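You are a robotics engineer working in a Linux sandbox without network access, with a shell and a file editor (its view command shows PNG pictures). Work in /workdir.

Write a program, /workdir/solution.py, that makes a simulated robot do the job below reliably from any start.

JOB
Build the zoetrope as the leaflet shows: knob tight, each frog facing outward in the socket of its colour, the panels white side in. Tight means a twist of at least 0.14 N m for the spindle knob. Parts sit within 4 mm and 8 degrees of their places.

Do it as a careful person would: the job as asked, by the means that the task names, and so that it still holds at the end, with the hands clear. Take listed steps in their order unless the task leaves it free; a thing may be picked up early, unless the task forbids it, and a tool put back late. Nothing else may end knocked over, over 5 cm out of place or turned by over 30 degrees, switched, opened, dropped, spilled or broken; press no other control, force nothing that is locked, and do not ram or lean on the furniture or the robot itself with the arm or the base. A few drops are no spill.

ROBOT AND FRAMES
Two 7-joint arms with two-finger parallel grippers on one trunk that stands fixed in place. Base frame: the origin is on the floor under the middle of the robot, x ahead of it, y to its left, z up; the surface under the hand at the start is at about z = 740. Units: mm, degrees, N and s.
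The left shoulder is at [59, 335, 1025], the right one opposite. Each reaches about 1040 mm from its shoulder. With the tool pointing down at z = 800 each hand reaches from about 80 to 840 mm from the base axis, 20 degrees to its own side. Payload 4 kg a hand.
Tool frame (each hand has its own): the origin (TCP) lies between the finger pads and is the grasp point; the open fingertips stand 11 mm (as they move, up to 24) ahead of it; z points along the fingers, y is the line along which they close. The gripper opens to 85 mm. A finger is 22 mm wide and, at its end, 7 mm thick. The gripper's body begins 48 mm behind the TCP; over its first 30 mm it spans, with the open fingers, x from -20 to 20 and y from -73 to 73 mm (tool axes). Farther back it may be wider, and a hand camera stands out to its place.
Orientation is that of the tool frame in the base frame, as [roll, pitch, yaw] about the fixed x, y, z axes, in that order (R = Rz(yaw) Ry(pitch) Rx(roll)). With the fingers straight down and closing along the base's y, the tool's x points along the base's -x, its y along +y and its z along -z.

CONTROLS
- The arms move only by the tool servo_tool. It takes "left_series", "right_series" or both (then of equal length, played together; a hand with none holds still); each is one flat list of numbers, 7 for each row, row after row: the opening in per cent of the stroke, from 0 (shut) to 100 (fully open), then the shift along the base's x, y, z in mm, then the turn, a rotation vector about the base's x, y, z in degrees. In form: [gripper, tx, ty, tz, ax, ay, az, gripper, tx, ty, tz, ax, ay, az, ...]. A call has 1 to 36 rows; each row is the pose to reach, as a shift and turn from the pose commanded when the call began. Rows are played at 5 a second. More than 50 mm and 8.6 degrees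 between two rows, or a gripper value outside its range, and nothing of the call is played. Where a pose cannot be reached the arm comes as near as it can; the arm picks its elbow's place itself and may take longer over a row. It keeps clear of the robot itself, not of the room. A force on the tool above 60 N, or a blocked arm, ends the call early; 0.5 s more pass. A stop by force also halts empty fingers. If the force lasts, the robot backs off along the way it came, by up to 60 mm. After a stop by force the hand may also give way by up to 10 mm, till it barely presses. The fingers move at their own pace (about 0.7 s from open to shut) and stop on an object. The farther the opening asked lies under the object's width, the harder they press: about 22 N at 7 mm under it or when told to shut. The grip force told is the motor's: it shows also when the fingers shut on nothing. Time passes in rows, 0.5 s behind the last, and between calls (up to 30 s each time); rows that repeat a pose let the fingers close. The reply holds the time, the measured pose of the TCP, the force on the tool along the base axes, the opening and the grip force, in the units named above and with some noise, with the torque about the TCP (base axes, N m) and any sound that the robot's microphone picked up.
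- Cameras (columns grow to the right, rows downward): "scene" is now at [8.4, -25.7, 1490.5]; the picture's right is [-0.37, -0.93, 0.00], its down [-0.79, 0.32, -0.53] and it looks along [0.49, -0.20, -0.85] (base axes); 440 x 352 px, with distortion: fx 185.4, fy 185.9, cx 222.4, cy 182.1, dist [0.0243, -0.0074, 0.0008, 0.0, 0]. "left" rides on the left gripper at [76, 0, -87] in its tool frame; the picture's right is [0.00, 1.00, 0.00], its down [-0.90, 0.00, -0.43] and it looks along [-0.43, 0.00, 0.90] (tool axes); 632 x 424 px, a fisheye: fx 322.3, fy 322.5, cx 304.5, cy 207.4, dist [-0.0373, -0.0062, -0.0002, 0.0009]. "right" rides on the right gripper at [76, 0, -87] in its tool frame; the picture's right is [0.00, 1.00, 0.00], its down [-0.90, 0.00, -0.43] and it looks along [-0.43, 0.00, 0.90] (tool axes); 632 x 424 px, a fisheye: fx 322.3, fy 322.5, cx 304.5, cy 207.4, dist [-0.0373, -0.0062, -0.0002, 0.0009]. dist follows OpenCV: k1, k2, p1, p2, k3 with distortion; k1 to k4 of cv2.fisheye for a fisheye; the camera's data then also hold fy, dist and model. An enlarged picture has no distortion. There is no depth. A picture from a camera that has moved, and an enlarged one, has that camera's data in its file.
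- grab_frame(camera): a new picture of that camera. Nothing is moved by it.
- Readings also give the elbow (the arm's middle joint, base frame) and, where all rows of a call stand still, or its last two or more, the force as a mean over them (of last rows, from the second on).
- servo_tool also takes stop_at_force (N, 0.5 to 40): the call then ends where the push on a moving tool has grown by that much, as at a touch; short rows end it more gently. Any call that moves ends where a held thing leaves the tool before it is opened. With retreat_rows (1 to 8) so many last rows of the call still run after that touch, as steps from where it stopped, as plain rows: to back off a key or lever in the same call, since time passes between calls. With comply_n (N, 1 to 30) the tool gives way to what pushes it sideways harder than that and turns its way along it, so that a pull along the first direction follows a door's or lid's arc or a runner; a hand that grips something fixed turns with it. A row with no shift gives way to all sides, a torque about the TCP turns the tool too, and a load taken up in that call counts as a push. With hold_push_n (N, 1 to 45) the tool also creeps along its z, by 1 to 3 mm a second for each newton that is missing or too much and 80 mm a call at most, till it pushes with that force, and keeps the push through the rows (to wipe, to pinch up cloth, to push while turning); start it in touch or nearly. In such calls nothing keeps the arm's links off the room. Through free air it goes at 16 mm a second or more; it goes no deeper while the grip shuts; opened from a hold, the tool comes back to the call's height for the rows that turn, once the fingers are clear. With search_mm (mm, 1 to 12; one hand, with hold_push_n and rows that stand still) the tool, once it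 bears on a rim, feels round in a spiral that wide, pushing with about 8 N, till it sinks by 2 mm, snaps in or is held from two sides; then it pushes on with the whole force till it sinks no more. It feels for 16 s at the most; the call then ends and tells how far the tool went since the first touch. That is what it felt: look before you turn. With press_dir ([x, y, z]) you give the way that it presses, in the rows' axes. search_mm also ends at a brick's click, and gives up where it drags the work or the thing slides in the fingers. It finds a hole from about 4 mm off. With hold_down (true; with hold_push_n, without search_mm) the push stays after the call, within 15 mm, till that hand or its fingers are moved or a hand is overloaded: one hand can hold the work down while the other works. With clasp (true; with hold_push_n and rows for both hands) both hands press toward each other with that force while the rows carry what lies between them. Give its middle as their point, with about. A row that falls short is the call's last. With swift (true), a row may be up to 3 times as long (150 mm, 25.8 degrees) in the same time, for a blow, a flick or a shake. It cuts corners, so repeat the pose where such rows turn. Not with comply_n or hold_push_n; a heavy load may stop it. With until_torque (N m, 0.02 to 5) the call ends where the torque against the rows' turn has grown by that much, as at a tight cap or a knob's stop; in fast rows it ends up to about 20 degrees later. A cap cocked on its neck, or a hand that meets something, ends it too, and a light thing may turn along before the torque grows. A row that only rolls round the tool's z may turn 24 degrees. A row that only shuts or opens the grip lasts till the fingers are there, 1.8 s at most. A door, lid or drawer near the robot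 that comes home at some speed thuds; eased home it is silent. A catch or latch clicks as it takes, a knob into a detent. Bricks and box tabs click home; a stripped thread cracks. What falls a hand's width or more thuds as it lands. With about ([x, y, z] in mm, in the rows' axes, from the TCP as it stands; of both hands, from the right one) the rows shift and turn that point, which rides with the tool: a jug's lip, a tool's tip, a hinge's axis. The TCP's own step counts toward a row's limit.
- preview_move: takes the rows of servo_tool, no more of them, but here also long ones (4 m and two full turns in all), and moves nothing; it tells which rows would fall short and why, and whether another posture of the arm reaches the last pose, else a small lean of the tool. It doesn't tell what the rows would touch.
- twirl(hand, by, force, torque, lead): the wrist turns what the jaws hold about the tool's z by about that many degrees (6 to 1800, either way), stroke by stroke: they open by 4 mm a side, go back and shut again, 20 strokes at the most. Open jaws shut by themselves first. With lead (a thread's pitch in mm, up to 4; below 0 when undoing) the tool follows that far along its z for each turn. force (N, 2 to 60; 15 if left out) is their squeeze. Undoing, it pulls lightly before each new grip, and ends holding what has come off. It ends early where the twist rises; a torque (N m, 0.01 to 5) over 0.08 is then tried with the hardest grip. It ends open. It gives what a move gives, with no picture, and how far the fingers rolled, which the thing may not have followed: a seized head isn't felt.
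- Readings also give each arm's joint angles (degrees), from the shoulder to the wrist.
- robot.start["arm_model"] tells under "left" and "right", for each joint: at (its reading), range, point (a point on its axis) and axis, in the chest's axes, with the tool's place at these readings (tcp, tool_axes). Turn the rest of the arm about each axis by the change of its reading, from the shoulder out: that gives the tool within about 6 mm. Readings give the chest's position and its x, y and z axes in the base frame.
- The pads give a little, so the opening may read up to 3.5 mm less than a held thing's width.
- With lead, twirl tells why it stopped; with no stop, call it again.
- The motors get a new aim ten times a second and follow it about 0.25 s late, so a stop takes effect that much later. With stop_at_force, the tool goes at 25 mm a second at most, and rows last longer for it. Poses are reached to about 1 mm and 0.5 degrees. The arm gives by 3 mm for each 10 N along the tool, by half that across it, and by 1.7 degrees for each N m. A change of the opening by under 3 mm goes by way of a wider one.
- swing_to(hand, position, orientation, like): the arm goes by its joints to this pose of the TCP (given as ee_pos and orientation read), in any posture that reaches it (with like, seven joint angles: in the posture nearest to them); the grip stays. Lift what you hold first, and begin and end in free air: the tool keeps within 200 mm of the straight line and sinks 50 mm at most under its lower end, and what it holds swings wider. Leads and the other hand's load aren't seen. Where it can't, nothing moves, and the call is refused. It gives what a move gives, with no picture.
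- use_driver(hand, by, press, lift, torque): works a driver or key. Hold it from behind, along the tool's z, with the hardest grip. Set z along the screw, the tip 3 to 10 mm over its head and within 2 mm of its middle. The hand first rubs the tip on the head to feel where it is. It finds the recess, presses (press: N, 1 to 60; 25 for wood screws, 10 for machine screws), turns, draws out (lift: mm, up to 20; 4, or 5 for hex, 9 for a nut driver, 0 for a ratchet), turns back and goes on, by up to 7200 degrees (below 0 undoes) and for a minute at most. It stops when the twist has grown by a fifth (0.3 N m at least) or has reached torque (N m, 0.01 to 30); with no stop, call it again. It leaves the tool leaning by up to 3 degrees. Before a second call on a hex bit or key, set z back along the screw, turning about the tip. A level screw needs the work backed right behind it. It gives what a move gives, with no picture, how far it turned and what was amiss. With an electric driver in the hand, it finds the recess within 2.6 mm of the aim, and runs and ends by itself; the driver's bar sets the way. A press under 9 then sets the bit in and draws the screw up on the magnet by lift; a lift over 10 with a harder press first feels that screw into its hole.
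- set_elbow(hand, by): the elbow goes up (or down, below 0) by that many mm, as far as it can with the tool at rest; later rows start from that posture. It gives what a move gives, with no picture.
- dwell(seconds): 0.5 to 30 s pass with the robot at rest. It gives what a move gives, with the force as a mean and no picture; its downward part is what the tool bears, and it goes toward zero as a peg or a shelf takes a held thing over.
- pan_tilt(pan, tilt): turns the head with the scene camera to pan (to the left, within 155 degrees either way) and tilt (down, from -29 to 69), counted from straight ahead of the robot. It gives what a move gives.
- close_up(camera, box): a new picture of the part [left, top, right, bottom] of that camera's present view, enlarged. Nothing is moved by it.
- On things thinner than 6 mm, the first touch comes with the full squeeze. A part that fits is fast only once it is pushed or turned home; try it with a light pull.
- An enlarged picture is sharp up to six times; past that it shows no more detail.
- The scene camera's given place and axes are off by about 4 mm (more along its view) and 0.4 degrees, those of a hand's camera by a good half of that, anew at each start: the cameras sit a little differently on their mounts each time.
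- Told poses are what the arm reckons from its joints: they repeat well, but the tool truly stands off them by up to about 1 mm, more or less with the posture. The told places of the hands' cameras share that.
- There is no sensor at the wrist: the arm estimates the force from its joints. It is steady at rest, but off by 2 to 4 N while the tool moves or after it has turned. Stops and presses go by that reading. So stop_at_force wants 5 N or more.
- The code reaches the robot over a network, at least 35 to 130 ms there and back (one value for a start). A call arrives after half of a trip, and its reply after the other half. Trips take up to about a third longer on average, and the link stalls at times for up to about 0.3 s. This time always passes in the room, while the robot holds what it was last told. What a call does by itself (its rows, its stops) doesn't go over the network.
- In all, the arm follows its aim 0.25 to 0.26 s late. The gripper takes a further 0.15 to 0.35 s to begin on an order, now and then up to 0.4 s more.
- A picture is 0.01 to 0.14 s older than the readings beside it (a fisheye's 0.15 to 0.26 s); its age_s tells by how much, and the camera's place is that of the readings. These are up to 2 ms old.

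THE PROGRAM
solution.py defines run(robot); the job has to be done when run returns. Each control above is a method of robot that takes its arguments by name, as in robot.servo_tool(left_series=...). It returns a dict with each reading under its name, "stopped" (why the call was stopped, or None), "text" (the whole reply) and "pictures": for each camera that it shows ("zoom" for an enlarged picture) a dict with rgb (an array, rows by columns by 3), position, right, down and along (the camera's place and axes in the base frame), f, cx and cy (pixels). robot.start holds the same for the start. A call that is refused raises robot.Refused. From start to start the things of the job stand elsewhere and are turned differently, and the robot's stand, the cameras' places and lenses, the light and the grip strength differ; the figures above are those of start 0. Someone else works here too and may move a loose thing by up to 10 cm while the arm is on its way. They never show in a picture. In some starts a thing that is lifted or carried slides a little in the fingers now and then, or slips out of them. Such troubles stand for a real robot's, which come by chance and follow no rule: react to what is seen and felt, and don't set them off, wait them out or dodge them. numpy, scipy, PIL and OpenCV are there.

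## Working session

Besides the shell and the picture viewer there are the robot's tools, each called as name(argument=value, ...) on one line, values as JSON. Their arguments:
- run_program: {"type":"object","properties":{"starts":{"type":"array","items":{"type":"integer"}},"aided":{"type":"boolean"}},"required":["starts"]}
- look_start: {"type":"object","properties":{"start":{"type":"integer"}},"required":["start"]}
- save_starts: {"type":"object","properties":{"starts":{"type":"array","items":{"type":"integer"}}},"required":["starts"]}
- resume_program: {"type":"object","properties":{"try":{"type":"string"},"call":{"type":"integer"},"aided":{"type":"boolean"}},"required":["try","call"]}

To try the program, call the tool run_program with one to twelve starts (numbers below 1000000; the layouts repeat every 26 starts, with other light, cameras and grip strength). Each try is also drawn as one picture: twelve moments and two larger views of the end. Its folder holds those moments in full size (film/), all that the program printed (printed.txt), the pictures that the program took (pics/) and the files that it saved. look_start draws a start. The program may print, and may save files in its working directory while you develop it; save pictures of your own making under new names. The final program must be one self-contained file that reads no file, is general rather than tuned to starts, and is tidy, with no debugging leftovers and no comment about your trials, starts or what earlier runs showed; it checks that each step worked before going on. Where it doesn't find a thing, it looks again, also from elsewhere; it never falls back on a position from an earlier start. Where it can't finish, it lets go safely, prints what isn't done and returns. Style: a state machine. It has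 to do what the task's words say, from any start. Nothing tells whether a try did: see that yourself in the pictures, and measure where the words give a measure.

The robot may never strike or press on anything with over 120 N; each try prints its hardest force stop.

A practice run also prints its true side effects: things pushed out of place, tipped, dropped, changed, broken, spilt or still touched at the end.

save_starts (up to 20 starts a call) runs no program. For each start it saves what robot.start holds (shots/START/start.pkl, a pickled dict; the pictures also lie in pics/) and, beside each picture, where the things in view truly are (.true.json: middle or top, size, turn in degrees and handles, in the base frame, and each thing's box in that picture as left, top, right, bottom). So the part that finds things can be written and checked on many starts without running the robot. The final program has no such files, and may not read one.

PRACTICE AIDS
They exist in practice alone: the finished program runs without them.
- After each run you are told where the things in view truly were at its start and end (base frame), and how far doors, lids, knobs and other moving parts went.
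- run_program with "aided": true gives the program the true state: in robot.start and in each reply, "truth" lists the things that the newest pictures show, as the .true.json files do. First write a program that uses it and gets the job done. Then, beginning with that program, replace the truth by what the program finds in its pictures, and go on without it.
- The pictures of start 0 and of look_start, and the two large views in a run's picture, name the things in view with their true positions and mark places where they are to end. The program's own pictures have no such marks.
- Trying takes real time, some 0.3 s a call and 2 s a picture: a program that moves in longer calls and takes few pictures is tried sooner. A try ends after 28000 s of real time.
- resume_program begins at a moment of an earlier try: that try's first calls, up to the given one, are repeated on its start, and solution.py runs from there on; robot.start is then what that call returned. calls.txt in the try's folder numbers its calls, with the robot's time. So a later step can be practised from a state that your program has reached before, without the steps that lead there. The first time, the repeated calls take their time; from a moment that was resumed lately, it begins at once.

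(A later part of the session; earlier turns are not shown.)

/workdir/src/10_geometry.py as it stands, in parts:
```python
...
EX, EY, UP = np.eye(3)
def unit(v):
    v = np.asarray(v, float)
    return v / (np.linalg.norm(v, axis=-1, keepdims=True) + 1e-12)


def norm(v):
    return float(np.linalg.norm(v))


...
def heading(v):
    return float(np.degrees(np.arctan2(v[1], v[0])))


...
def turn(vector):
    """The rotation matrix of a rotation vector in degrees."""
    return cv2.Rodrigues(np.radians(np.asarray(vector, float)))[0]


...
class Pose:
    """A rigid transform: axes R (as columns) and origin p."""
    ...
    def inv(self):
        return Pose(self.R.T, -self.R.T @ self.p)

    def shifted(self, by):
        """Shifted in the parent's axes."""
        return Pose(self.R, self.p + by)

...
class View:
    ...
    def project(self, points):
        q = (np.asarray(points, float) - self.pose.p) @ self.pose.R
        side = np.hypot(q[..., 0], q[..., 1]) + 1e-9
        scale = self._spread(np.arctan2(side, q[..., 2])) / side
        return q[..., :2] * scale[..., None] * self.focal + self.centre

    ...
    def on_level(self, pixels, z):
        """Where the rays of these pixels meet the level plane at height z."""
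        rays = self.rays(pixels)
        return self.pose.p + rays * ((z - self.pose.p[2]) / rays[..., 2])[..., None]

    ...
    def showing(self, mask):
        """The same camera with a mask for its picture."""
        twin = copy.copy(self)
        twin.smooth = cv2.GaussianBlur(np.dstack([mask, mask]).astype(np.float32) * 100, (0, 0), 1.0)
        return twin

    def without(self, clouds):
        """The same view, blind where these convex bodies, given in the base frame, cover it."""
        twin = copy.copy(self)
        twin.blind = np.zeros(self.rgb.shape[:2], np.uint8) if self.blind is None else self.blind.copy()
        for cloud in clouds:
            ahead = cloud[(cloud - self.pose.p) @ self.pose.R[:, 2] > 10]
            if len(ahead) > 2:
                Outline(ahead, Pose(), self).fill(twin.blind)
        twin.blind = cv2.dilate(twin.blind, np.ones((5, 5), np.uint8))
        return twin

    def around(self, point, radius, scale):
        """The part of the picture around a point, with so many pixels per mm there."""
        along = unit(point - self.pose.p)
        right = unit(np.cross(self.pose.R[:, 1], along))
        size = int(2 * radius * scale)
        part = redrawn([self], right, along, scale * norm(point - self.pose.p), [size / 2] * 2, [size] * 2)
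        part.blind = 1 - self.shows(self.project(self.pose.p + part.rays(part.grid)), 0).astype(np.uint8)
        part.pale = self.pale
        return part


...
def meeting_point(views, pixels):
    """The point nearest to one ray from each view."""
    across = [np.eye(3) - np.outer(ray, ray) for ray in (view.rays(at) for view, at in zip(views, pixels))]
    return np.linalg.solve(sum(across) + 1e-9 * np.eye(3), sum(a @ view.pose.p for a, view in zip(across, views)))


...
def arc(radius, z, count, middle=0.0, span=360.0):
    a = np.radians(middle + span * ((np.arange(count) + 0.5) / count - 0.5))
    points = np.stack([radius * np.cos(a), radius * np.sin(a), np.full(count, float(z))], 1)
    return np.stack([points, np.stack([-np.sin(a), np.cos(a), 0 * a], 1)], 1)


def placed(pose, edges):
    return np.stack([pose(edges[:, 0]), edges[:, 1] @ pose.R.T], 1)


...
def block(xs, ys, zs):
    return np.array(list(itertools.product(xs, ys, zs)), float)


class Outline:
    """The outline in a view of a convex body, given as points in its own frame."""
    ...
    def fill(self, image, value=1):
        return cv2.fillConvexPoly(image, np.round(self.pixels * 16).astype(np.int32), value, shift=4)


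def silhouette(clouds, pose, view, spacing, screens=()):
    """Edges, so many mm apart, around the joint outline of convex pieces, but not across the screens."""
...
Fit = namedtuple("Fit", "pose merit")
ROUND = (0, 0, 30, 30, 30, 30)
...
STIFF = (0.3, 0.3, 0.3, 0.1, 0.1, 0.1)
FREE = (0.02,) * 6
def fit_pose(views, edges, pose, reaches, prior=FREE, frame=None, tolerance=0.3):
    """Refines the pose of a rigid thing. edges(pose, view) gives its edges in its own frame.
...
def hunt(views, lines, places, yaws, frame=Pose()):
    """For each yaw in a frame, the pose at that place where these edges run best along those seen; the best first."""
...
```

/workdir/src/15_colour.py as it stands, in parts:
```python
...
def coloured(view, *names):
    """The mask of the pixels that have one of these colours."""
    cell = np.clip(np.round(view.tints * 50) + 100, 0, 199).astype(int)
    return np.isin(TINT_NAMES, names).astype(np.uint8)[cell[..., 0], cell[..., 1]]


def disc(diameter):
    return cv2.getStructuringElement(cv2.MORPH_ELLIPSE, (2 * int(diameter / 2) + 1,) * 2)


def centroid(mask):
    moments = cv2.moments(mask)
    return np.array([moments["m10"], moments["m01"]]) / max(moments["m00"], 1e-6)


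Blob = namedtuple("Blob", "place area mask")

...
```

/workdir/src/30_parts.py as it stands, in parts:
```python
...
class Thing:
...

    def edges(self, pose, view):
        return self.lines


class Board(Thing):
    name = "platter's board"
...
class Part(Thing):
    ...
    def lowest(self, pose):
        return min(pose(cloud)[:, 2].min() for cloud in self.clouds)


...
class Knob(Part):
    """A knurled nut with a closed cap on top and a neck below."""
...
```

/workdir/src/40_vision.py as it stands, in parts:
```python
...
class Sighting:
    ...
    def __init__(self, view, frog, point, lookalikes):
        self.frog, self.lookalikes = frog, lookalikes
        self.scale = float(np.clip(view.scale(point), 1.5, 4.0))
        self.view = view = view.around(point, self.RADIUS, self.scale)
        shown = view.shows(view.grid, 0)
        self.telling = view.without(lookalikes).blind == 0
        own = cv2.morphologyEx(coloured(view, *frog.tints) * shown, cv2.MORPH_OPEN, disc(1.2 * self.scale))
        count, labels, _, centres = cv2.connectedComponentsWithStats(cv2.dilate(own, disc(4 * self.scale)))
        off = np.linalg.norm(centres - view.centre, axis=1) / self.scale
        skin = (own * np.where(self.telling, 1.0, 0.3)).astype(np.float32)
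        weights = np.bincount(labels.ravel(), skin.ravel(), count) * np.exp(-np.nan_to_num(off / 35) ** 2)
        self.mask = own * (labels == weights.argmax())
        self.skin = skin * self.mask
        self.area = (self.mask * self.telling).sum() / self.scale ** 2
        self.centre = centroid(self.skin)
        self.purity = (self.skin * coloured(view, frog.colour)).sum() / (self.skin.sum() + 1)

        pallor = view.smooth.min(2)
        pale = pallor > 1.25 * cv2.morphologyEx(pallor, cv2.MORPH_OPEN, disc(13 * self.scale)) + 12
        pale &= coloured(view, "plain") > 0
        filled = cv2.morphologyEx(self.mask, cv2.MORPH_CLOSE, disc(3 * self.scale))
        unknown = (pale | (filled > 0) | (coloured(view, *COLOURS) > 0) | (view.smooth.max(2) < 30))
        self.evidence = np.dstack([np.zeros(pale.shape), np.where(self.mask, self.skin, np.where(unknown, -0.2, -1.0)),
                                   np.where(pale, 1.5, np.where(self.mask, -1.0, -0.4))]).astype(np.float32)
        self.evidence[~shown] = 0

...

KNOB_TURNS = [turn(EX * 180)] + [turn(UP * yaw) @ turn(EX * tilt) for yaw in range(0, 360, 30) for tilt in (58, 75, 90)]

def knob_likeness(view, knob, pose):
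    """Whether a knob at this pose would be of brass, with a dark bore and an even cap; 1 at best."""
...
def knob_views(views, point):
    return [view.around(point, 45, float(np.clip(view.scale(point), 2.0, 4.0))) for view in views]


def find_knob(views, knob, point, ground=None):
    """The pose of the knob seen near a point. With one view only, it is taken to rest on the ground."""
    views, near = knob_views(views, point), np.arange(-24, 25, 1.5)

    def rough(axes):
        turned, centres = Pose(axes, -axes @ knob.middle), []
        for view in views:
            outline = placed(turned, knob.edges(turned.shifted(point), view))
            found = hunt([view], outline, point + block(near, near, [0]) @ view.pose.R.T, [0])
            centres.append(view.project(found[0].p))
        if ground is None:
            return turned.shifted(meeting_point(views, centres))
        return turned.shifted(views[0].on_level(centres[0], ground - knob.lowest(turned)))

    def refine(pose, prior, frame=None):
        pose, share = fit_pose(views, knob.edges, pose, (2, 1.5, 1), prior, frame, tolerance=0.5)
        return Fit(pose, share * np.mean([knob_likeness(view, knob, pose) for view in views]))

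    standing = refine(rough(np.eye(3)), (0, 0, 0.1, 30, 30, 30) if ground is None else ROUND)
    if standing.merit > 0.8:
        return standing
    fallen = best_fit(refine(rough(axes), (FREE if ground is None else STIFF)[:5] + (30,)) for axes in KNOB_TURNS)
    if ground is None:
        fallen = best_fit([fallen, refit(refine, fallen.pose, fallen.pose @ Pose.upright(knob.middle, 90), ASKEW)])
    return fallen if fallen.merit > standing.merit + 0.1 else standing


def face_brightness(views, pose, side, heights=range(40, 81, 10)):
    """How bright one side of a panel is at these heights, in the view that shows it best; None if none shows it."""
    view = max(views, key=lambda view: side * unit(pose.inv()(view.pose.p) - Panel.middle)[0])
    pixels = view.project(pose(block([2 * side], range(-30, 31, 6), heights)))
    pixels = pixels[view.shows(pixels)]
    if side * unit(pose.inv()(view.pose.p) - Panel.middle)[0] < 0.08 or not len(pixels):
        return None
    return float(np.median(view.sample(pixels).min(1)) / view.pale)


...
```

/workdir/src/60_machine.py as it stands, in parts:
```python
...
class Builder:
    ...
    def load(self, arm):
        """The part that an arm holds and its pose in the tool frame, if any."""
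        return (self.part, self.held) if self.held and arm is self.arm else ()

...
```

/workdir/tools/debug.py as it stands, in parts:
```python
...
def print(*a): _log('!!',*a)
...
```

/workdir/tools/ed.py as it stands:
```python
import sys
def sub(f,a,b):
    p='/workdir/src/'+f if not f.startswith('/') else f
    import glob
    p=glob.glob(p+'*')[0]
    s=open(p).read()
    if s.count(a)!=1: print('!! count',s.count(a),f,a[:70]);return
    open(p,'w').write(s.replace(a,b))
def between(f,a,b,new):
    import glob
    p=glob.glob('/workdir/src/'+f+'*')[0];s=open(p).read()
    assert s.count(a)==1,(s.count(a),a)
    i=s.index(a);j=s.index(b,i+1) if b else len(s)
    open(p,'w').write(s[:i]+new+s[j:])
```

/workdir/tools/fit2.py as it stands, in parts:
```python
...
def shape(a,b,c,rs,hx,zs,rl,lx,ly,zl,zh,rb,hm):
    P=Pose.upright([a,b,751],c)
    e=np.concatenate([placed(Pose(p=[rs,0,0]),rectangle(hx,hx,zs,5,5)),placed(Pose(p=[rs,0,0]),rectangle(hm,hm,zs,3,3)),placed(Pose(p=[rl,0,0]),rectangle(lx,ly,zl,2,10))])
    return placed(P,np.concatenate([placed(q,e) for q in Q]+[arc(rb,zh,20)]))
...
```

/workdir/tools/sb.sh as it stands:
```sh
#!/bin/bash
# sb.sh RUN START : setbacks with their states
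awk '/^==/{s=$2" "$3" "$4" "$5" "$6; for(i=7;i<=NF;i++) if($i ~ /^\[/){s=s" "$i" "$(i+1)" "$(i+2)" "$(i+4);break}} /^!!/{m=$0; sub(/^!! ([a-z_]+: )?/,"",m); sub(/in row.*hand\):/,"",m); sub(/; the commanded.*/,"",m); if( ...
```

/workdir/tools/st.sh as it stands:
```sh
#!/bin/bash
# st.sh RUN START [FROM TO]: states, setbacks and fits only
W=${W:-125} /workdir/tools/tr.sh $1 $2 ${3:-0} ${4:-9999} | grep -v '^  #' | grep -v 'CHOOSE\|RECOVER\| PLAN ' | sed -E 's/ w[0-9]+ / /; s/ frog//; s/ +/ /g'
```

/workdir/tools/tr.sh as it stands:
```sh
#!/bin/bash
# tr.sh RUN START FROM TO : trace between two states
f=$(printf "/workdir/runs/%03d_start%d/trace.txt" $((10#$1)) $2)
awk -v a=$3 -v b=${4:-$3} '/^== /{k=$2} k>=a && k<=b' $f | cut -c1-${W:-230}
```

View /workdir/pics/a.png

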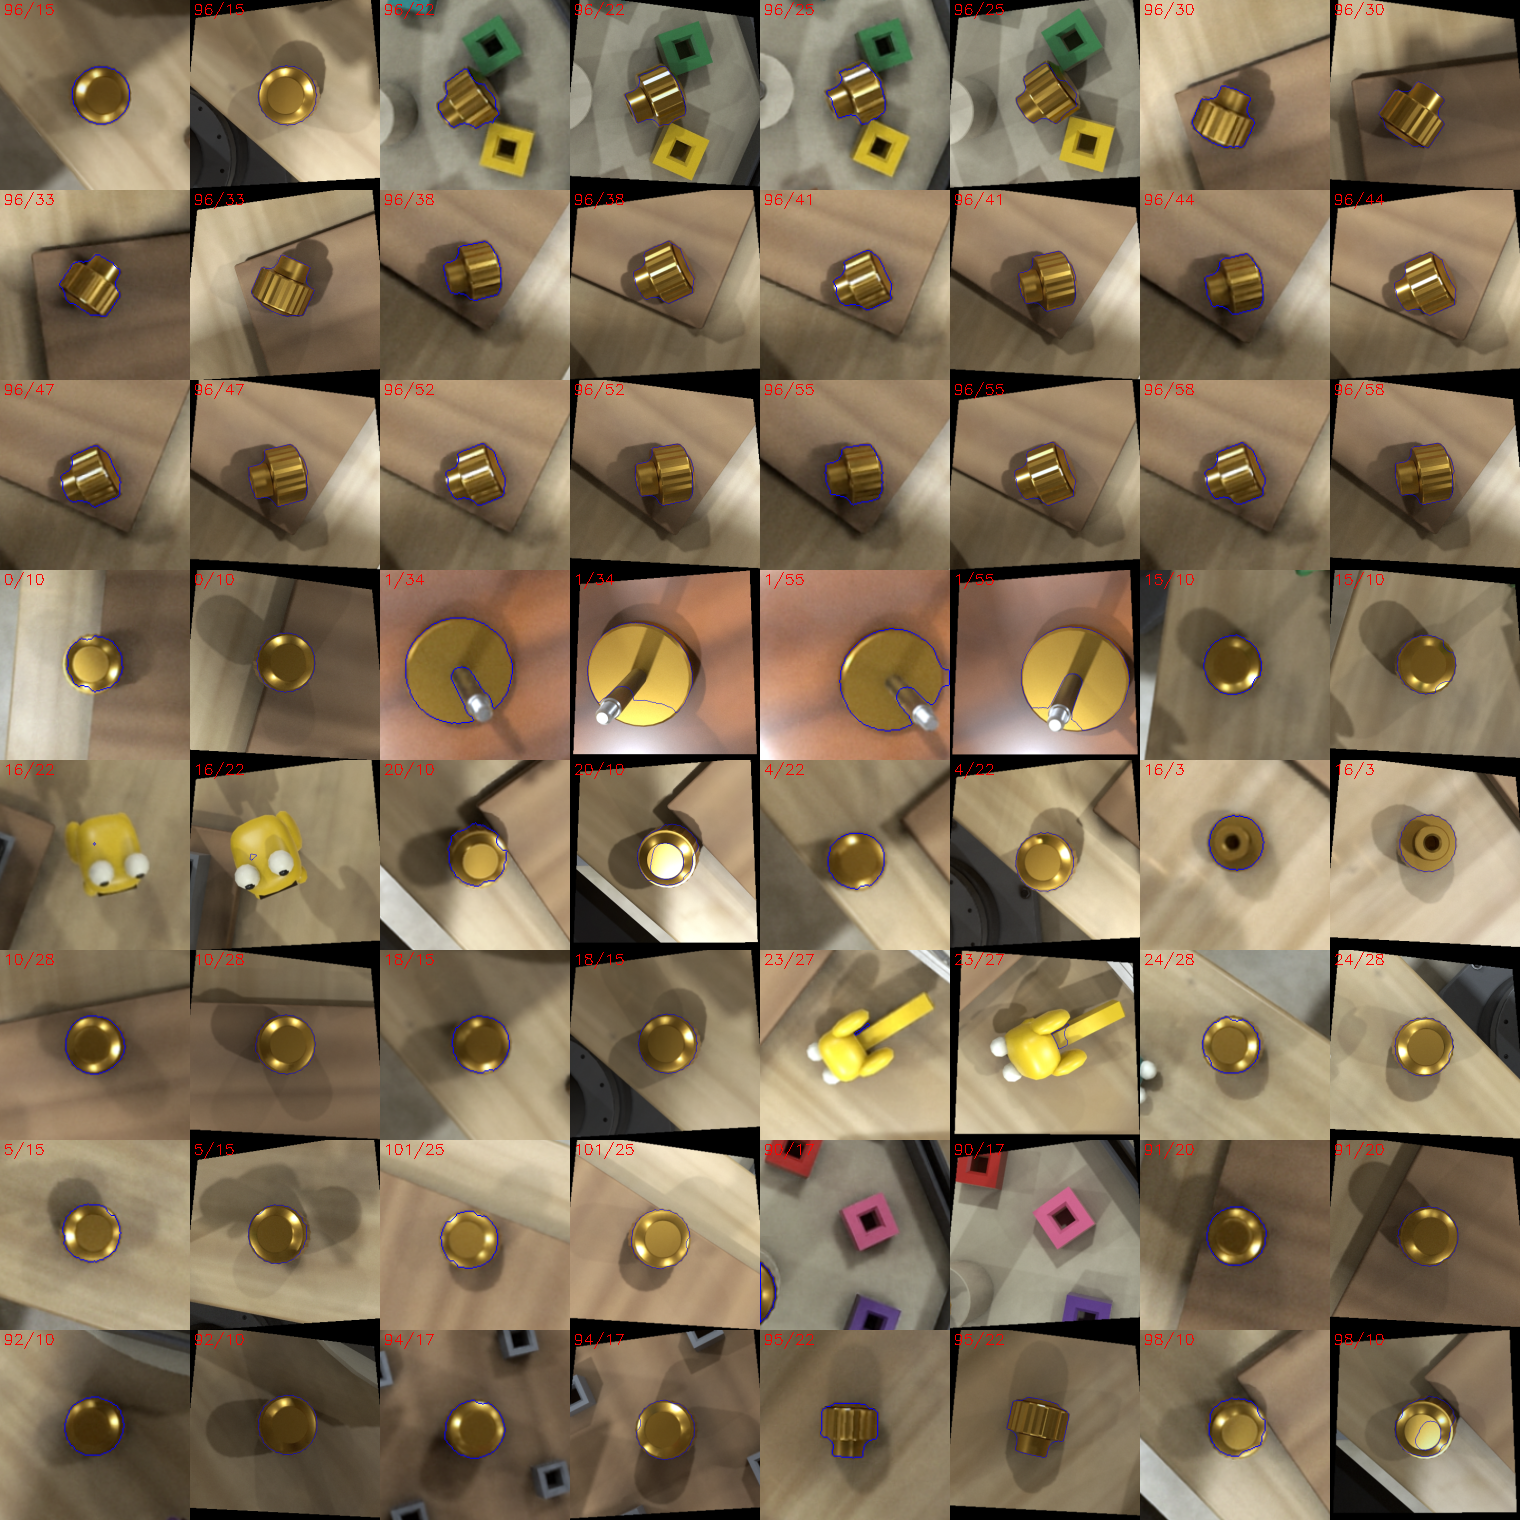

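```bash
cd /workdir/tools; cat > /tmp/ed1.py <<'E'
from ed import *
between('40','def find_knob(','def face_brightness(','''def brass_patch(view, point):
    """The mask of the patch of brass near a point, with its highlights filled."""
    scale = view.scale(point)
    mask = cv2.morphologyEx(coloured(view, "brass"), cv2.MORPH_OPEN, disc(1.2 * scale))
    mask = cv2.morphologyEx(mask, cv2.MORPH_CLOSE, disc(9 * scale))
    return mask * main_patch(mask, mask, 25 * scale)


def refine_knob(views, masks, knob, pose, prior, frame=None):
    """Fits the knob to the outlines of these masks, if any, then to the edges."""
    if masks:
        pose, _ = fit_pose([view.showing(mask) for view, mask in zip(views, masks)], knob.outline, pose, (4, 3, 2),
                           prior, frame)
    pose, share = fit_pose(views, knob.edges, pose, (1, 0.8) if masks else (2, 1.5, 1), prior, frame, tolerance=0.5)
    return Fit(pose, share * np.mean([knob_likeness(view, knob, pose) for view in views]))


def find_knob(views, knob, point, ground=None):
    """The pose of the knob seen near a point. With one view only, it is taken to rest on the ground."""
    views, near = knob_views(views, point), np.arange(-24, 25, 1.5)
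    masks = [brass_patch(view, point) for view in views]

    def at(axes, pixels):
        turned = Pose(axes, -axes @ knob.middle)
        if ground is None:
            return turned.shifted(meeting_point(views, pixels))
        return turned.shifted(views[0].on_level(pixels[0], ground - knob.lowest(turned)))

    def middle(view):
        edges = placed(Pose(p=-knob.middle), knob.edges(Pose(p=point - knob.middle), view))
        return view.project(hunt([view], edges, point + block(near, near, [0]) @ view.pose.R.T, [0])[0].p)

    def rank(fit):
        drawn = [view.drawn([fit.pose(cloud) for cloud in knob.clouds]) for view in views]
        return fit.merit + 2 * np.mean([(a & b).sum() / ((a | b).sum() + 1) for a, b in zip(drawn, masks)])

    standing = refine_knob(views, [], knob, at(np.eye(3), list(map(middle, views))),
                           (0, 0, 0.1, 30, 30, 30) if ground is None else ROUND)
    if standing.merit > 0.8:
        return standing
    prior = (FREE if ground is None else STIFF)[:5] + (30,)
    fallen = max((refine_knob(views, masks, knob, at(axes, list(map(centroid, masks))), prior) for axes in KNOB_TURNS),
                 key=rank)
    return fallen if rank(fallen) > rank(standing) + 0.15 else standing


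''')
sub('40','''        count, labels, _, centres = cv2.connectedComponentsWithStats(cv2.dilate(own, disc(4 * self.scale)))
        off = np.linalg.norm(centres - view.centre, axis=1) / self.scale
        skin = (own * np.where(self.telling, 1.0, 0.3)).astype(np.float32)
        weights = np.bincount(labels.ravel(), skin.ravel(), count) * np.exp(-np.nan_to_num(off / 35) ** 2)
        self.mask = own * (labels == weights.argmax())
''','''        skin = (own * np.where(self.telling, 1.0, 0.3)).astype(np.float32)
        self.mask = own * main_patch(cv2.dilate(own, disc(4 * self.scale)), skin, 35 * self.scale)
''')
sub('15','''Blob = namedtuple(''','''def main_patch(mask, weights, reach):
    """That patch of a mask which has the most weight within about so many pixels of the picture's middle."""
    count, labels, _, centres = cv2.connectedComponentsWithStats(mask)
    off = np.nan_to_num(np.linalg.norm(centres - np.divide(mask.shape[::-1], 2), axis=1)) / reach
    return labels == np.argmax(np.bincount(labels.ravel(), weights.ravel(), count) * np.exp(-off ** 2))


Blob = namedtuple(''')
between('10','''    def without(self, clouds):''','''    def around(self''','''    def drawn(self, clouds):
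        """The mask of the pixels that these convex bodies, given in the base frame, cover."""
        mask = np.zeros(self.rgb.shape[:2], np.uint8)
        for cloud in clouds:
            ahead = cloud[(cloud - self.pose.p) @ self.pose.R[:, 2] > 10]
            if len(ahead) > 2:
                Outline(ahead, Pose(), self).fill(mask)
        return mask

    def without(self, clouds):
        """The same view, blind where these convex bodies cover it."""
        twin = copy.copy(self)
        twin.blind = cv2.dilate(self.drawn(clouds) | (0 if self.blind is None else self.blind), np.ones((5, 5)))
        return twin

''')
sub('30','''    def edges(self, pose, view):
        above = unit(pose.inv()(view.pose.p))[2]
        rings = self.UPPER_RINGS if above > 0.3 else self.LOWER_RINGS if above < -0.3 else []
        return np.concatenate([silhouette(self.clouds, pose, view, 2.0)] + [arc(*ring, 20) for ring in rings])
''','''    def outline(self, pose, view):
        return silhouette(self.clouds, pose, view, 2.0)

    def edges(self, pose, view):
        above = unit(pose.inv()(view.pose.p))[2]
        rings = self.UPPER_RINGS if above > 0.3 else self.LOWER_RINGS if above < -0.3 else []
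        return np.concatenate([self.outline(pose, view)] + [arc(*ring, 20) for ring in rings])
''')
sub('40','''for yaw in range(0, 360, 30) for tilt in (58, 75, 90)]''','''for yaw in range(0, 360, 30) for tilt in (60, 90)]''')
E
PYTHONPATH=$PYTHONPATH:. python3 /tmp/ed1.py
cat > /tmp/e.py <<'E'
from replay import *; import lib; from lib import _pp,_U; lib._log=lambda *a:None
import pickle,time,sys
D=pickle.load(open('/tmp/knobs.pkl','rb'))
knob=Knob()
sel=[d for d in D if d[1] in (96,)] if sys.argv[1]=='a' else [d for d in D if d[1] in (95,94,16,20,98,90,93)]
for run,st,k,views,point,ground,o2,o1 in sel:
    t=time.time(); n2=find_knob(views,knob,point); t2=time.time(); n1=find_knob(views[:1],knob,point,ground); t1=time.time()
    c=lambda f:f.pose(knob.middle)
    print(run,st,k,f'old {o2.merit:.2f} t{o2.pose.tilt:.0f} new {n2.merit:.2f} t{n2.pose.tilt:.0f} h{heading(n2.pose.R[:,2]):.0f} {np.round(c(n2))} low {knob.lowest(n2.pose)-ground:.1f}| one: new {n1.merit:.2f} t{n1.pose.tilt:.0f} h{heading(n1.pose.R[:,2]):.0f} d{norm(c(n1)-c(n2)):.0f}  {t2-t:.1f}s {t1-t2:.1f}s',flush=True)
E
(PYTHONPATH=$PYTHONPATH:. python3 /tmp/e.py b > /tmp/b.txt 2>&1 &) ; PYTHONPATH=$PYTHONPATH:. python3 /tmp/e.py a; sleep 45; cat /tmp/b.txt
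```

```text
25 96 15 old 0.80 t0 new 0.79 t0 h85 [ 333. -200.  757.] low 1.3| one: new 0.71 t0 h2 d1  1.7s 0.7s
25 96 22 old 0.49 t74 new 0.75 t84 h-108 [ 467. -155.  793.] low 1.3| one: new 0.98 t87 h-107 d2  1.1s 0.5s
25 96 25 old 0.68 t92 new 0.79 t88 h-106 [ 467. -154.  792.] low 0.3| one: new 0.73 t91 h-108 d3  1.2s 0.7s
25 96 30 old 0.49 t87 new 0.90 t88 h-135 [ 378. -272.  765.] low 0.4| one: new 0.88 t90 h-136 d0  1.5s 0.6s
25 96 33 old 0.62 t93 new 0.89 t91 h-135 [ 378. -272.  765.] low 0.4| one: new 0.90 t89 h-134 d1  1.3s 0.5s
25 96 38 old 0.58 t71 new 0.78 t88 h-134 [ 377. -270.  765.] low 0.0| one: new 0.96 t90 h-135 d1  1.3s 0.6s
25 96 41 old 0.57 t0 new 0.95 t91 h-135 [ 377. -271.  767.] low 2.3| one: new 0.86 t89 h-135 d2  1.4s 0.7s
25 96 44 old 0.53 t0 new 0.85 t89 h-134 [ 377. -271.  766.] low 1.2| one: new 0.92 t90 h-134 d0  1.6s 0.6s
25 96 47 old 0.66 t0 new 0.94 t91 h-135 [ 377. -271.  766.] low 0.9| one: new 0.76 t89 h-136 d1  1.4s 0.5s
25 96 52 old 0.55 t0 new 0.83 t91 h-135 [ 377. -271.  765.] low 0.7| one: new 0.78 t90 h-135 d1  1.1s 0.6s
25 96 55 old 0.57 t0 new 0.84 t88 h-135 [ 377. -271.  765.] low 0.2| one: new 0.90 t91 h-134 d1  1.2s 0.5s
25 96 58 old 0.56 t0 new 0.90 t91 h-135 [ 377. -271.  766.] low 1.3| one: new 0.86 t89 h-135 d1  1.2s 0.5s
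25 96 62 old 0.69 t98 new 0.90 t89 h-135 [ 377. -271.  766.] low 1.0| one: new 0.92 t91 h-135 d0  1.2s 0.5s
20 16 10 old 0.87 t180 new 0.69 t176 h-122 [ 486. -388.  750.] low 0.3| one: new 0.60 t167 h39 d4  1.6s 0.7s
20 16 18 old 0.09 t0 new 0.62 t61 h129 [ 361. -263.  792.] low -1.3| one: new 0.65 t59 h126 d0  1.6s 0.6s
20 16 22 old 0.32 t89 new 0.20 t0 h175 [580. 211. 785.] low 28.7| one: new 0.17 t0 h38 d30  0.9s 0.3s
20 16 25 old 0.37 t92 new 0.25 t0 h38 [580. 210. 783.] low 27.2| one: new 0.19 t0 h179 d28  0.9s 0.4s
20 16 29 old 0.29 t91 new 0.21 t0 h-57 [581. 208. 782.] low 25.8| one: new 0.16 t0 h-55 d26  1.0s 0.5s
20 20 10 old 0.83 t0 new 0.83 t0 h-147 [ 240. -278.  754.] low -1.9| one: new 0.77 t0 h-77 d2  0.2s 0.6s
21 16 3 old 0.88 t180 new 0.75 t179 h-106 [ 486. -388.  751.] low 1.1| one: new 0.60 t169 h46 d4  1.2s 0.5s
22 16 10 old 0.79 t179 new 0.72 t178 h-113 [ 487. -388.  748.] low -2.2| one: new 0.61 t170 h48 d1  1.2s 0.5s
22 20 10 old 0.85 t0 new 0.86 t0 h-115 [ 241. -277.  754.] low -1.7| one: new 0.83 t0 h-96 d2  0.2s 0.1s
25 90 10 old 0.70 t0 new 0.69 t0 h-15 [ 404. -219.  757.] low 0.7| one: new 0.61 t0 h-29 d1  1.8s 0.6s
25 90 17 old 0.23 t96 new 0.07 t0 h20 [ 597. -147.  783.] low -11.5| one: new 0.22 t64 h-148 d58  1.3s 0.3s
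25 90 20 old 0.84 t0 new 0.86 t0 h-110 [584. -85. 836.] low 41.9| one: new 0.65 t79 h151 d40  0.2s 0.5s
25 90 23 old 0.76 t0 new 0.73 t0 h113 [584. -85. 836.] low 41.6| one: new 0.59 t53 h93 d35  1.4s 0.5s
25 93 19 old 0.80 t0 new 0.80 t0 h-2 [ 393. -235.  757.] low 1.3| one: new 0.74 t0 h-22 d1  0.3s 0.5s
25 94 10 old 0.78 t179 new 0.73 t177 h-15 [ 488. -388.  750.] low -0.1| one: new 0.68 t175 h-8 d2  1.3s 0.6s
25 94 17 old 0.65 t0 new 0.64 t0 h139 [404.  21. 766.] low -0.7| one: new 0.49 t0 h117 d1  1.3s 0.7s
25 95 3 old 0.73 t0 new 0.73 t0 h146 [345.  20. 757.] low 0.6| one: new 0.57 t0 h153 d1  1.4s 0.6s
25 95 15 old 0.73 t0 new 0.72 t0 h130 [536. -32. 757.] low 1.0| one: new 0.65 t0 h158 d1  1.4s 0.6s
25 95 22 old 0.96 t91 new 0.94 t92 h-53 [552. -51. 755.] low 1.5| one: new 0.90 t84 h-57 d7  1.1s 0.4s
25 95 29 old 0.73 t0 new 0.72 t0 h-0 [535. -30. 756.] low 0.0| one: new 0.59 t0 h-23 d0  1.0s 0.4s
25 98 10 old 0.85 t0 new 0.83 t0 h-140 [ 239. -276.  756.] low -0.1| one: new 0.79 t0 h-95 d0  0.1s 0.4s
```

```bash
cd /workdir/tools; cat > /tmp/ed1.py <<'E'
from ed import *
between('40','''    def middle(view):''','''def face_brightness(''','''    def middle(view, axes):
        turned = Pose(axes, -axes @ knob.middle)
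        edges = placed(turned, knob.edges(turned.shifted(point), view))
        return view.project(hunt([view], edges, point + block(near, near, [0]) @ view.pose.R.T, [0])[0].p)

    def on_end(axes):
        return refine_knob(views, [], knob, at(axes, [middle(view, axes) for view in views]),
                           (0, 0, 0.1, 30, 30, 30) if ground is None else ROUND)

    def on_side(axes):
        return refine_knob(views, masks, knob, at(axes, [centroid(mask) for mask in masks]),
                           (FREE if ground is None else STIFF)[:5] + (30,))

    def rank(fit):
        drawn = [view.drawn([fit.pose(cloud) for cloud in knob.clouds]) for view in views]
        return fit.merit + 2 * np.mean([(a & b).sum() / ((a | b).sum() + 1) for a, b in zip(drawn, masks)])

    standing = on_end(np.eye(3))
    if standing.merit > 0.8:
        return standing
    fallen = max([on_end(turn(EX * 180)), *map(on_side, KNOB_TURNS)], key=rank)
    return fallen if rank(fallen) > rank(standing) + 0.15 else standing


''')
sub('40','''KNOB_TURNS = [turn(EX * 180)] + [turn(''','''KNOB_TURNS = [turn(''')
E
PYTHONPATH=$PYTHONPATH:. python3 /tmp/ed1.py
sed -i 's/^sel=.*/sel=D[int(sys.argv[1])::2]/' /tmp/e.py
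(PYTHONPATH=$PYTHONPATH:. python3 /tmp/e.py 1 > /tmp/b.txt 2>&1 &) ; PYTHONPATH=$PYTHONPATH:. python3 /tmp/e.py 0 > /tmp/a.txt; sleep 10; cat /tmp/a.txt /tmp/b.txt | sort -n -k1 -k2 -k3 | grep -v "^25 96" | awk '{ if ($6!="t0" || $9!="t0" || $0 !~ /one: new [0-9.]+ t0 /) print }'
```

```text
20 1 28 old 0.47 t94 new 0.26 t0 h-11 [658. -66. 776.] low 19.8| one: new 0.24 t0 h-42 d20  1.1s 0.4s
20 1 31 old 0.53 t94 new 0.31 t0 h154 [641. -70. 800.] low 44.0| one: new 0.34 t0 h-153 d46  1.2s 0.4s
20 1 34 old 0.47 t91 new 0.32 t42 h-40 [645. -79. 775.] low 18.2| one: new 0.21 t0 h75 d29  1.2s 0.4s
20 1 49 old 0.41 t0 new 0.42 t84 h-171 [641. -75. 780.] low 25.4| one: new 0.31 t0 h132 d34  1.3s 0.3s
20 1 52 old 0.52 t78 new 0.31 t0 h144 [642. -69. 799.] low 42.7| one: new 0.31 t0 h160 d46  1.1s 0.6s
20 1 55 old 0.50 t67 new 0.22 t43 h50 [646. -75. 770.] low 13.1| one: new 0.36 t0 h-63 d28  1.1s 0.3s
20 1 58 old 0.56 t75 new 0.31 t0 h152 [642. -69. 799.] low 43.2| one: new 0.32 t0 h-40 d46  1.3s 0.4s
20 1 61 old 0.48 t96 new 0.29 t83 h177 [642. -66. 798.] low 43.8| one: new 0.30 t0 h-99 d45  1.2s 0.4s
20 16 10 old 0.87 t180 new 0.85 t180 h-50 [ 486. -388.  750.] low 1.0| one: new 0.78 t180 h27 d1  1.2s 0.5s
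20 16 18 old 0.09 t0 new 0.62 t61 h129 [ 361. -263.  792.] low -1.3| one: new 0.65 t59 h126 d0  1.5s 0.8s
20 16 22 old 0.32 t89 new 0.20 t0 h175 [580. 211. 785.] low 28.7| one: new 0.17 t0 h38 d30  1.0s 0.4s
20 16 25 old 0.37 t92 new 0.25 t0 h38 [580. 210. 783.] low 27.2| one: new 0.19 t0 h179 d28  0.9s 0.4s
20 16 29 old 0.29 t91 new 0.21 t0 h-57 [581. 208. 782.] low 25.8| one: new 0.16 t0 h-55 d26  0.9s 0.4s
21 16 3 old 0.88 t180 new 0.86 t180 h-5 [ 486. -388.  751.] low 1.1| one: new 0.77 t180 h22 d1  1.1s 0.6s
22 16 10 old 0.79 t179 new 0.75 t180 h-13 [ 487. -388.  747.] low -2.1| one: new 0.78 t180 h25 d2  1.1s 0.5s
25 90 17 old 0.23 t96 new 0.07 t0 h20 [ 597. -147.  783.] low -11.5| one: new 0.22 t64 h-148 d58  1.0s 0.5s
25 90 20 old 0.84 t0 new 0.86 t0 h-110 [584. -85. 836.] low 41.9| one: new 0.65 t79 h151 d40  0.2s 0.6s
25 90 23 old 0.76 t0 new 0.73 t0 h113 [584. -85. 836.] low 41.6| one: new 0.59 t53 h93 d35  1.5s 0.6s
25 91 27 old 0.88 t180 new 0.89 t180 h-147 [ 525. -210.  760.] low -0.1| one: new 0.85 t180 h-41 d0  1.2s 0.6s
25 94 10 old 0.78 t179 new 0.81 t180 h-113 [ 488. -388.  749.] low -0.2| one: new 0.82 t180 h-34 d0  1.6s 0.7s
25 95 22 old 0.96 t91 new 0.94 t92 h-53 [552. -51. 755.] low 1.5| one: new 0.90 t84 h-57 d7  1.3s 0.5s
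```

```bash
cd /workdir; tools/st.sh 25 96 20 66 | cut -c1-220
```

```text
== 20 SEARCH knob left t206.0 None m0.00 
== 22 LOCATE knob right t254.7 [472.5 -140.8 794.7] y-21.0 t87.8 m0.74 
 refit m0.98 d[-0.8 1.2 0.2] r[0. 0. 0.] tip [-0.8 1.2 0.2]
 platter [498.9 -117.2 772.1] y115.0 t0.0 d [-0.8 1.2 0.2] 0.0
 refit m0.49 d[-4.2 2.1 -2.2] r[-3.3 -2.2 1.2] tip [-3.6 1.2 -2.2]
!! locate: the knob is not where it was
== 25 LOCATE knob right t271.9 [468.3 -151.2 778.1] y0.0 t0.0 m0.47 
 refit m0.96 d[ 0.2 0. -0. ] r[ 0. 0. -0.] tip [ 0.2 0. -0. ]
 platter [499.1 -117.2 772.1] y114.9 t0.0 d [ 0.2 0. -0. ] -0.0
 refit m0.68 d[0.3 0.1 3.5] r[ 9.4 -17.3 -2.3] tip [5.3 2.7 4.5]
== 27 PICK knob right t275.1 [464.0 -163.9 792.6] y160.9 t92.1 m0.68 c51.3 stNone spin0.0
 refit m0.52 d[-0.7 1.4 -0. ] r[ 0. 0. -0.1] tip [-0.7 1.4 -0. ]
 refit m0.60 d[ 0.7 1.4 -2.5] r[-0.4 -3.2 -0.2] tip [ 0.8 1.4 -3.4]
== 28 SET_ASIDE knob right t299.2 [464.5 -165.4 792.6] y161.0 t92.1 m0.68 
== 30 LOCATE knob right t315.0 [381.3 -277.7 760.9] y160.9 t92.6 m0.68 
 refit m0.49 d[-0.1 -0.1 -0.1] r[-0.1 -0.7 1.2] tip [ 0.1 -0.1 -0.1]
!! locate: the knob is not where it was
== 33 LOCATE knob right t325.0 [380.5 -269.9 751.0] y0.0 t0.0 m0.39 
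 refit m0.62 d[ 2.6 -0.4 5.3] r[ -2. -14. -6.] tip [ 6.6 -1.2 5.8]
== 35 PICK knob right t328.2 [383.2 -278.4 771.0] y-153.5 t92.7 m0.62 c36.6 stNone spin0.0
 refit m0.41 d[ 2.1 -2.1 0. ] r[-0. -0. 0.4] tip [ 2.1 -2. 0. ]
 refit m0.45 d[-2.4 -1.4 -1.2] r[ 1.3 -0.4 5. ] tip [-2.5 -0. -1. ]
!! pick: the knob is not where it was
== 38 LOCATE knob right t342.7 [383.2 -278.4 771.0] y-153.5 t92.7 m0.62 
 refit m0.58 d[-0.2 -0.1 -0. ] r[-0. 0.2 0.4] tip [-0.3 -0.1 -0. ]
!! locate: the knob is not where it was
== 41 LOCATE knob right t353.1 [372.6 -279.4 769.1] y149.0 t70.7 m0.48 
 refit m0.57 d[0.6 0. 0.5] r[-11.7 11.5 -1. ] tip [-2.6 -3.3 1.2]
!! locate: the knob is not where it was
== 44 LOCATE knob right t363.4 [378.9 -268.6 751.0] y-0.0 t0.0 m0.40 
 refit m0.62 d[ 1.1 0. -0.4] r[-1.4 -2.6 -3.4] tip [ 1.8 -0.4 -0.4]
!! locate: the knob is not where it was
== 47 LOCATE knob right t372.8 [387.8 -258.8 763.5] y-40.8 t73.5 m0.54 
 refit m0.60 d[0. 0.6 0.8] r[-8.7 15.1 -0.2] tip [-4.3 -1.9 1.5]
== 49 PICK knob right t375.9 [379.3 -268.7 750.6] y0.0 t0.0 m0.66 c4.1 stNone spin0.0
 refit m0.42 d[ 1.5 -0.6 0. ] r[-0. 0. -0.] tip [ 1.6 -0.6 0. ]
 refit m0.47 d[-3.4 -0.6 7.5] r[-0.3 -2.4 -2.9] tip [-4.1 -0.5 7.5]
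!! pick: the knob is not where it was
== 52 LOCATE knob right t386.8 [379.3 -268.7 750.6] y0.0 t0.0 m0.66 
 refit m0.64 d[0.7 0. 0.3] r[-0.4 1.2 -3.7] tip [ 0.4 -0.1 0.3]
!! locate: the knob is not where it was
== 55 LOCATE knob right t396.6 [379.0 -268.6 750.6] y0.0 t0.0 m0.45 
 refit m0.64 d[-1.1 0.1 1.1] r[12.8 -6. 1.4] tip [0.5 3.7 1.6]
!! locate: the knob is not where it was
== 58 LOCATE knob right t406.6 [379.2 -268.5 750.6] y0.0 t0.0 m0.37 
 refit m0.59 d[ 0.8 -0.2 -0.3] r[-1.4 -1.5 -3.4] tip [ 1.2 -0.7 -0.3]
!! locate: the knob is not where it was
== 60 SEARCH knob right t414.9 None m0.26 
== 62 LOCATE knob right t488.2 [388.9 -282.7 762.7] y-144.8 t78.3 m0.35 
 refit m0.69 d[ 0.7 0.1 -0.2] r[0.4 0.1 2.2] tip [ 0.6 0.2 -0.2]
== 64 PICK knob right t497.8 [388.0 -280.8 767.5] y-144.9 t97.7 m0.69 c36.5 stNone spin0.0
 refit m0.36 d[-2.5 0.3 0. ] r[ 0. -0. 0.6] tip [-2.5 0.5 0. ]
 refit m0.46 d[-0.8 -0.2 7.3] r[ 2.2 -16.9 0.6] tip [-0.9 0. 12.1]
!! pick: the knob is not where it was
```

```bash
cd /workdir; tools/sb.sh 25 92 | cut -c1-200; echo; tools/sb.sh 25 100 | cut -c1-200; echo; tools/sb.sh 25 90 | cut -c1-200
```

```text
21 CARRY pink right [524 59 740] t0 | test drop pink [600 -75 888] y27 t179
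107 CARRY panel 6 left [568 320 751] t0 | test drop panel 6 [432 -163 954] y-62 t179
130 CARRY panel 3 left [452 320 751] t1 | test drop panel 3 [517 247 955] y48 t169
137 OFFER panel 3 right [526 20 745] t87 | panel 3 was not made out in hand
139 OFFER panel 3 right [540 170 970] t134 | panel 3 was not made out in hand
143 LOCATE panel 3 right [482 -270 785] t75 | panel 3 is not where it was
157 SPIN panel 2 left [414 321 751] t1 | fingers met something on way to hub
162 SPIN panel 2 left [415 321 751] t0 | fingers met something on way to hub
167 SPIN panel 2 left [415 321 751] t0 | fingers met something on way to hub
179 SPIN panel 2 left [415 321 751] t0 | fingers met something on way to hub
184 SPIN panel 2 left [414 322 751] t1 | fingers met something on way to hub
189 SPIN panel 2 left [415 321 751] t0 | fingers met something on way to hub
194 SPIN panel 2 left [415 321 751] t0 | fingers met something on way to hub
199 SPIN panel 2 left [415 321 751] t0 | fingers met something on way to hub
204 SPIN panel 2 left [414 321 751] t0 | fingers met something on way to hub
209 SPIN panel 2 left [414 321 751] t1 | fingers met something on way to hub
214 SPIN panel 2 left [415 321 751] t0 | fingers met something on way to hub
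219 SPIN panel 2 left [414 321 751] t0 | fingers met something on way to hub
224 LOCATE purple right [608 -124 778] t0 | purple is not where it was
227 LOCATE teal right [527 -169 778] t0 | teal is not where it was
264 LOCATE panel 6 right [452 -157 778] t0 | panel 6 is not where it was
271 TAKE_OVER panel 6 left [539 28 970] t134 | right arm finds no way
297 FINISH right t2701 w4359 | Not done: panel 2.

63 CARRY blue left [723 336 740] t0 | test drop blue [565 -78 928] y-89 t179
67 LOCATE teal left [375 40 791] t122 | teal is not where it was
98 CARRY panel 7 left [600 310 751] t0 | test drop panel 7 [557 210 974] y-94 t179
105 CARRY panel 5 left [524 309 751] t0 | test drop panel 5 [483 136 953] y-99 t179
135 CARRY panel 2 left [409 309 751] t0 | left arm stopped  held thing left tool
139 LOCATE panel 2 right [579 -83 777] t25 | panel 2 is not where it was
142 LOCATE panel 2 right [584 -84 772] t19 | panel 2 is not where it was
145 LOCATE panel 2 right [578 -84 779] t25 | panel 2 is not where it was
149 LOCATE panel 2 right [712 44 778] t32 | panel 2 is not where it was
152 LOCATE panel 2 right [712 43 779] t31 | panel 2 is not where it was
156 LOCATE panel 2 right [579 -83 777] t25 | panel 2 is not where it was
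160 LOCATE panel 2 left [751 238 762] t89 | panel 2 is not where it was
164 LOCATE panel 2 left [733 305 742] t78 | panel 2 is not where it was
191 LOCATE panel 2 left [409 -92 848] t169 | panel 2 is not where it was
202 RELEASE panel 2 right [516 -213 774] t0 | panel 2 is not seen in its seat
203 RECOVER panel 2 right [516 -213 774] t0 | Not done: panel 2.

13 CARRY knob right [404 -219 741] t0 | test drop knob [584 -86 880] y-65 t179
17 LOCATE knob left [611 -137 794] t91 | knob is not where it was
20 LOCATE knob left [573 -64 789] t86 | knob is not where it was
69 CARRY blue left [559 406 740] t0 | test drop blue [568 -23 915] y104 t179
73 LOCATE green left [717 261 760] t93 | green is not where it was
123 CARRY panel 5 left [573 308 751] t0 | left arm stopped  held thing left tool
131 TAKE_OVER panel 5 left [539 99 899] t70 | panel 5 is not where it was
134 TAKE_OVER panel 5 left [539 99 900] t70 | panel 5 is not where it was
142 TAKE_OVER panel 5 right [538 171 970] t135 | left arm finds no way
153 CARRY panel 6 left [611 309 751] t0 | test drop panel 6 [501 33 952] y63 t179
157 LOCATE panel 6 right [719 -342 772] t84 | panel 6 is not where it was
163 CARRY panel 7 left [650 308 751] t0 | left arm fell short by 8 mm and 1 degrees
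165 CARRY panel 7 left [480 -19 848] t0 | left arm fell short by 8 mm and 1 degrees
167 CARRY panel 7 left [479 -20 849] t0 | left arm fell short by 7 mm and 1 degrees
174 CARRY panel 4 left [534 309 751] t0 | left arm fell short by 7 mm and 1 degrees
176 CARRY panel 4 left [479 -19 850] t0 | left arm fell short by 8 mm and 1 degrees
178 CARRY panel 4 left [479 -20 850] t0 | left arm fell short by 8 mm and 0 degrees
185 CARRY panel 3 left [496 309 751] t0 | left arm fell short by 8 mm and 0 degrees
187 CARRY panel 3 left [480 -19 850] t0 | left arm fell short by 8 mm and 0 degrees
189 CARRY panel 3 left [479 -19 849] t0 | left arm fell short by 8 mm and 0 degrees
196 CARRY panel 1 left [420 309 751] t0 | test drop panel 1 [465 65 953] y66 t179
203 OFFER panel 1 left [567 53 748] t87 | panel 1 was not made out in hand
205 OFFER panel 1 left [539 29 970] t135 | panel 1 was not made out in hand
207 SET_ASIDE panel 1 left [539 30 971] t135 | left arm finds no way
209 OFFER panel 1 left [540 29 971] t135 | panel 1 was not made out in hand
211 OFFER panel 1 left [539 29 970] t135 | panel 1 was not made out in hand
213 OFFER panel 1 left [540 28 971] t134 | panel 1 was not made out in hand
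215 SET_ASIDE panel 1 left [540 28 971] t134 | left arm finds no way
217 OFFER panel 1 left [539 29 970] t134 | panel 1 was not made out in hand
219 OFFER panel 1 left [540 29 970] t135 | panel 1 was not made out in hand
221 OFFER panel 1 left [540 29 971] t135 | panel 1 was not made out in hand
223 SET_ASIDE panel 1 left [540 29 969] t134 | left arm finds no way
225 SET_ASIDE panel 1 left [540 29 970] t134 | left arm finds no way
227 SET_ASIDE panel 1 left [540 29 970] t134 | left arm finds no way
229 SET_ASIDE panel 1 left [540 29 970] t134 | left arm finds no way
231 FINISH panel 1 left [540 29 970] t134 | Not done: panel 1, panel 2, panel 3, panel 4, panel 6, panel 7, panel 8.
```

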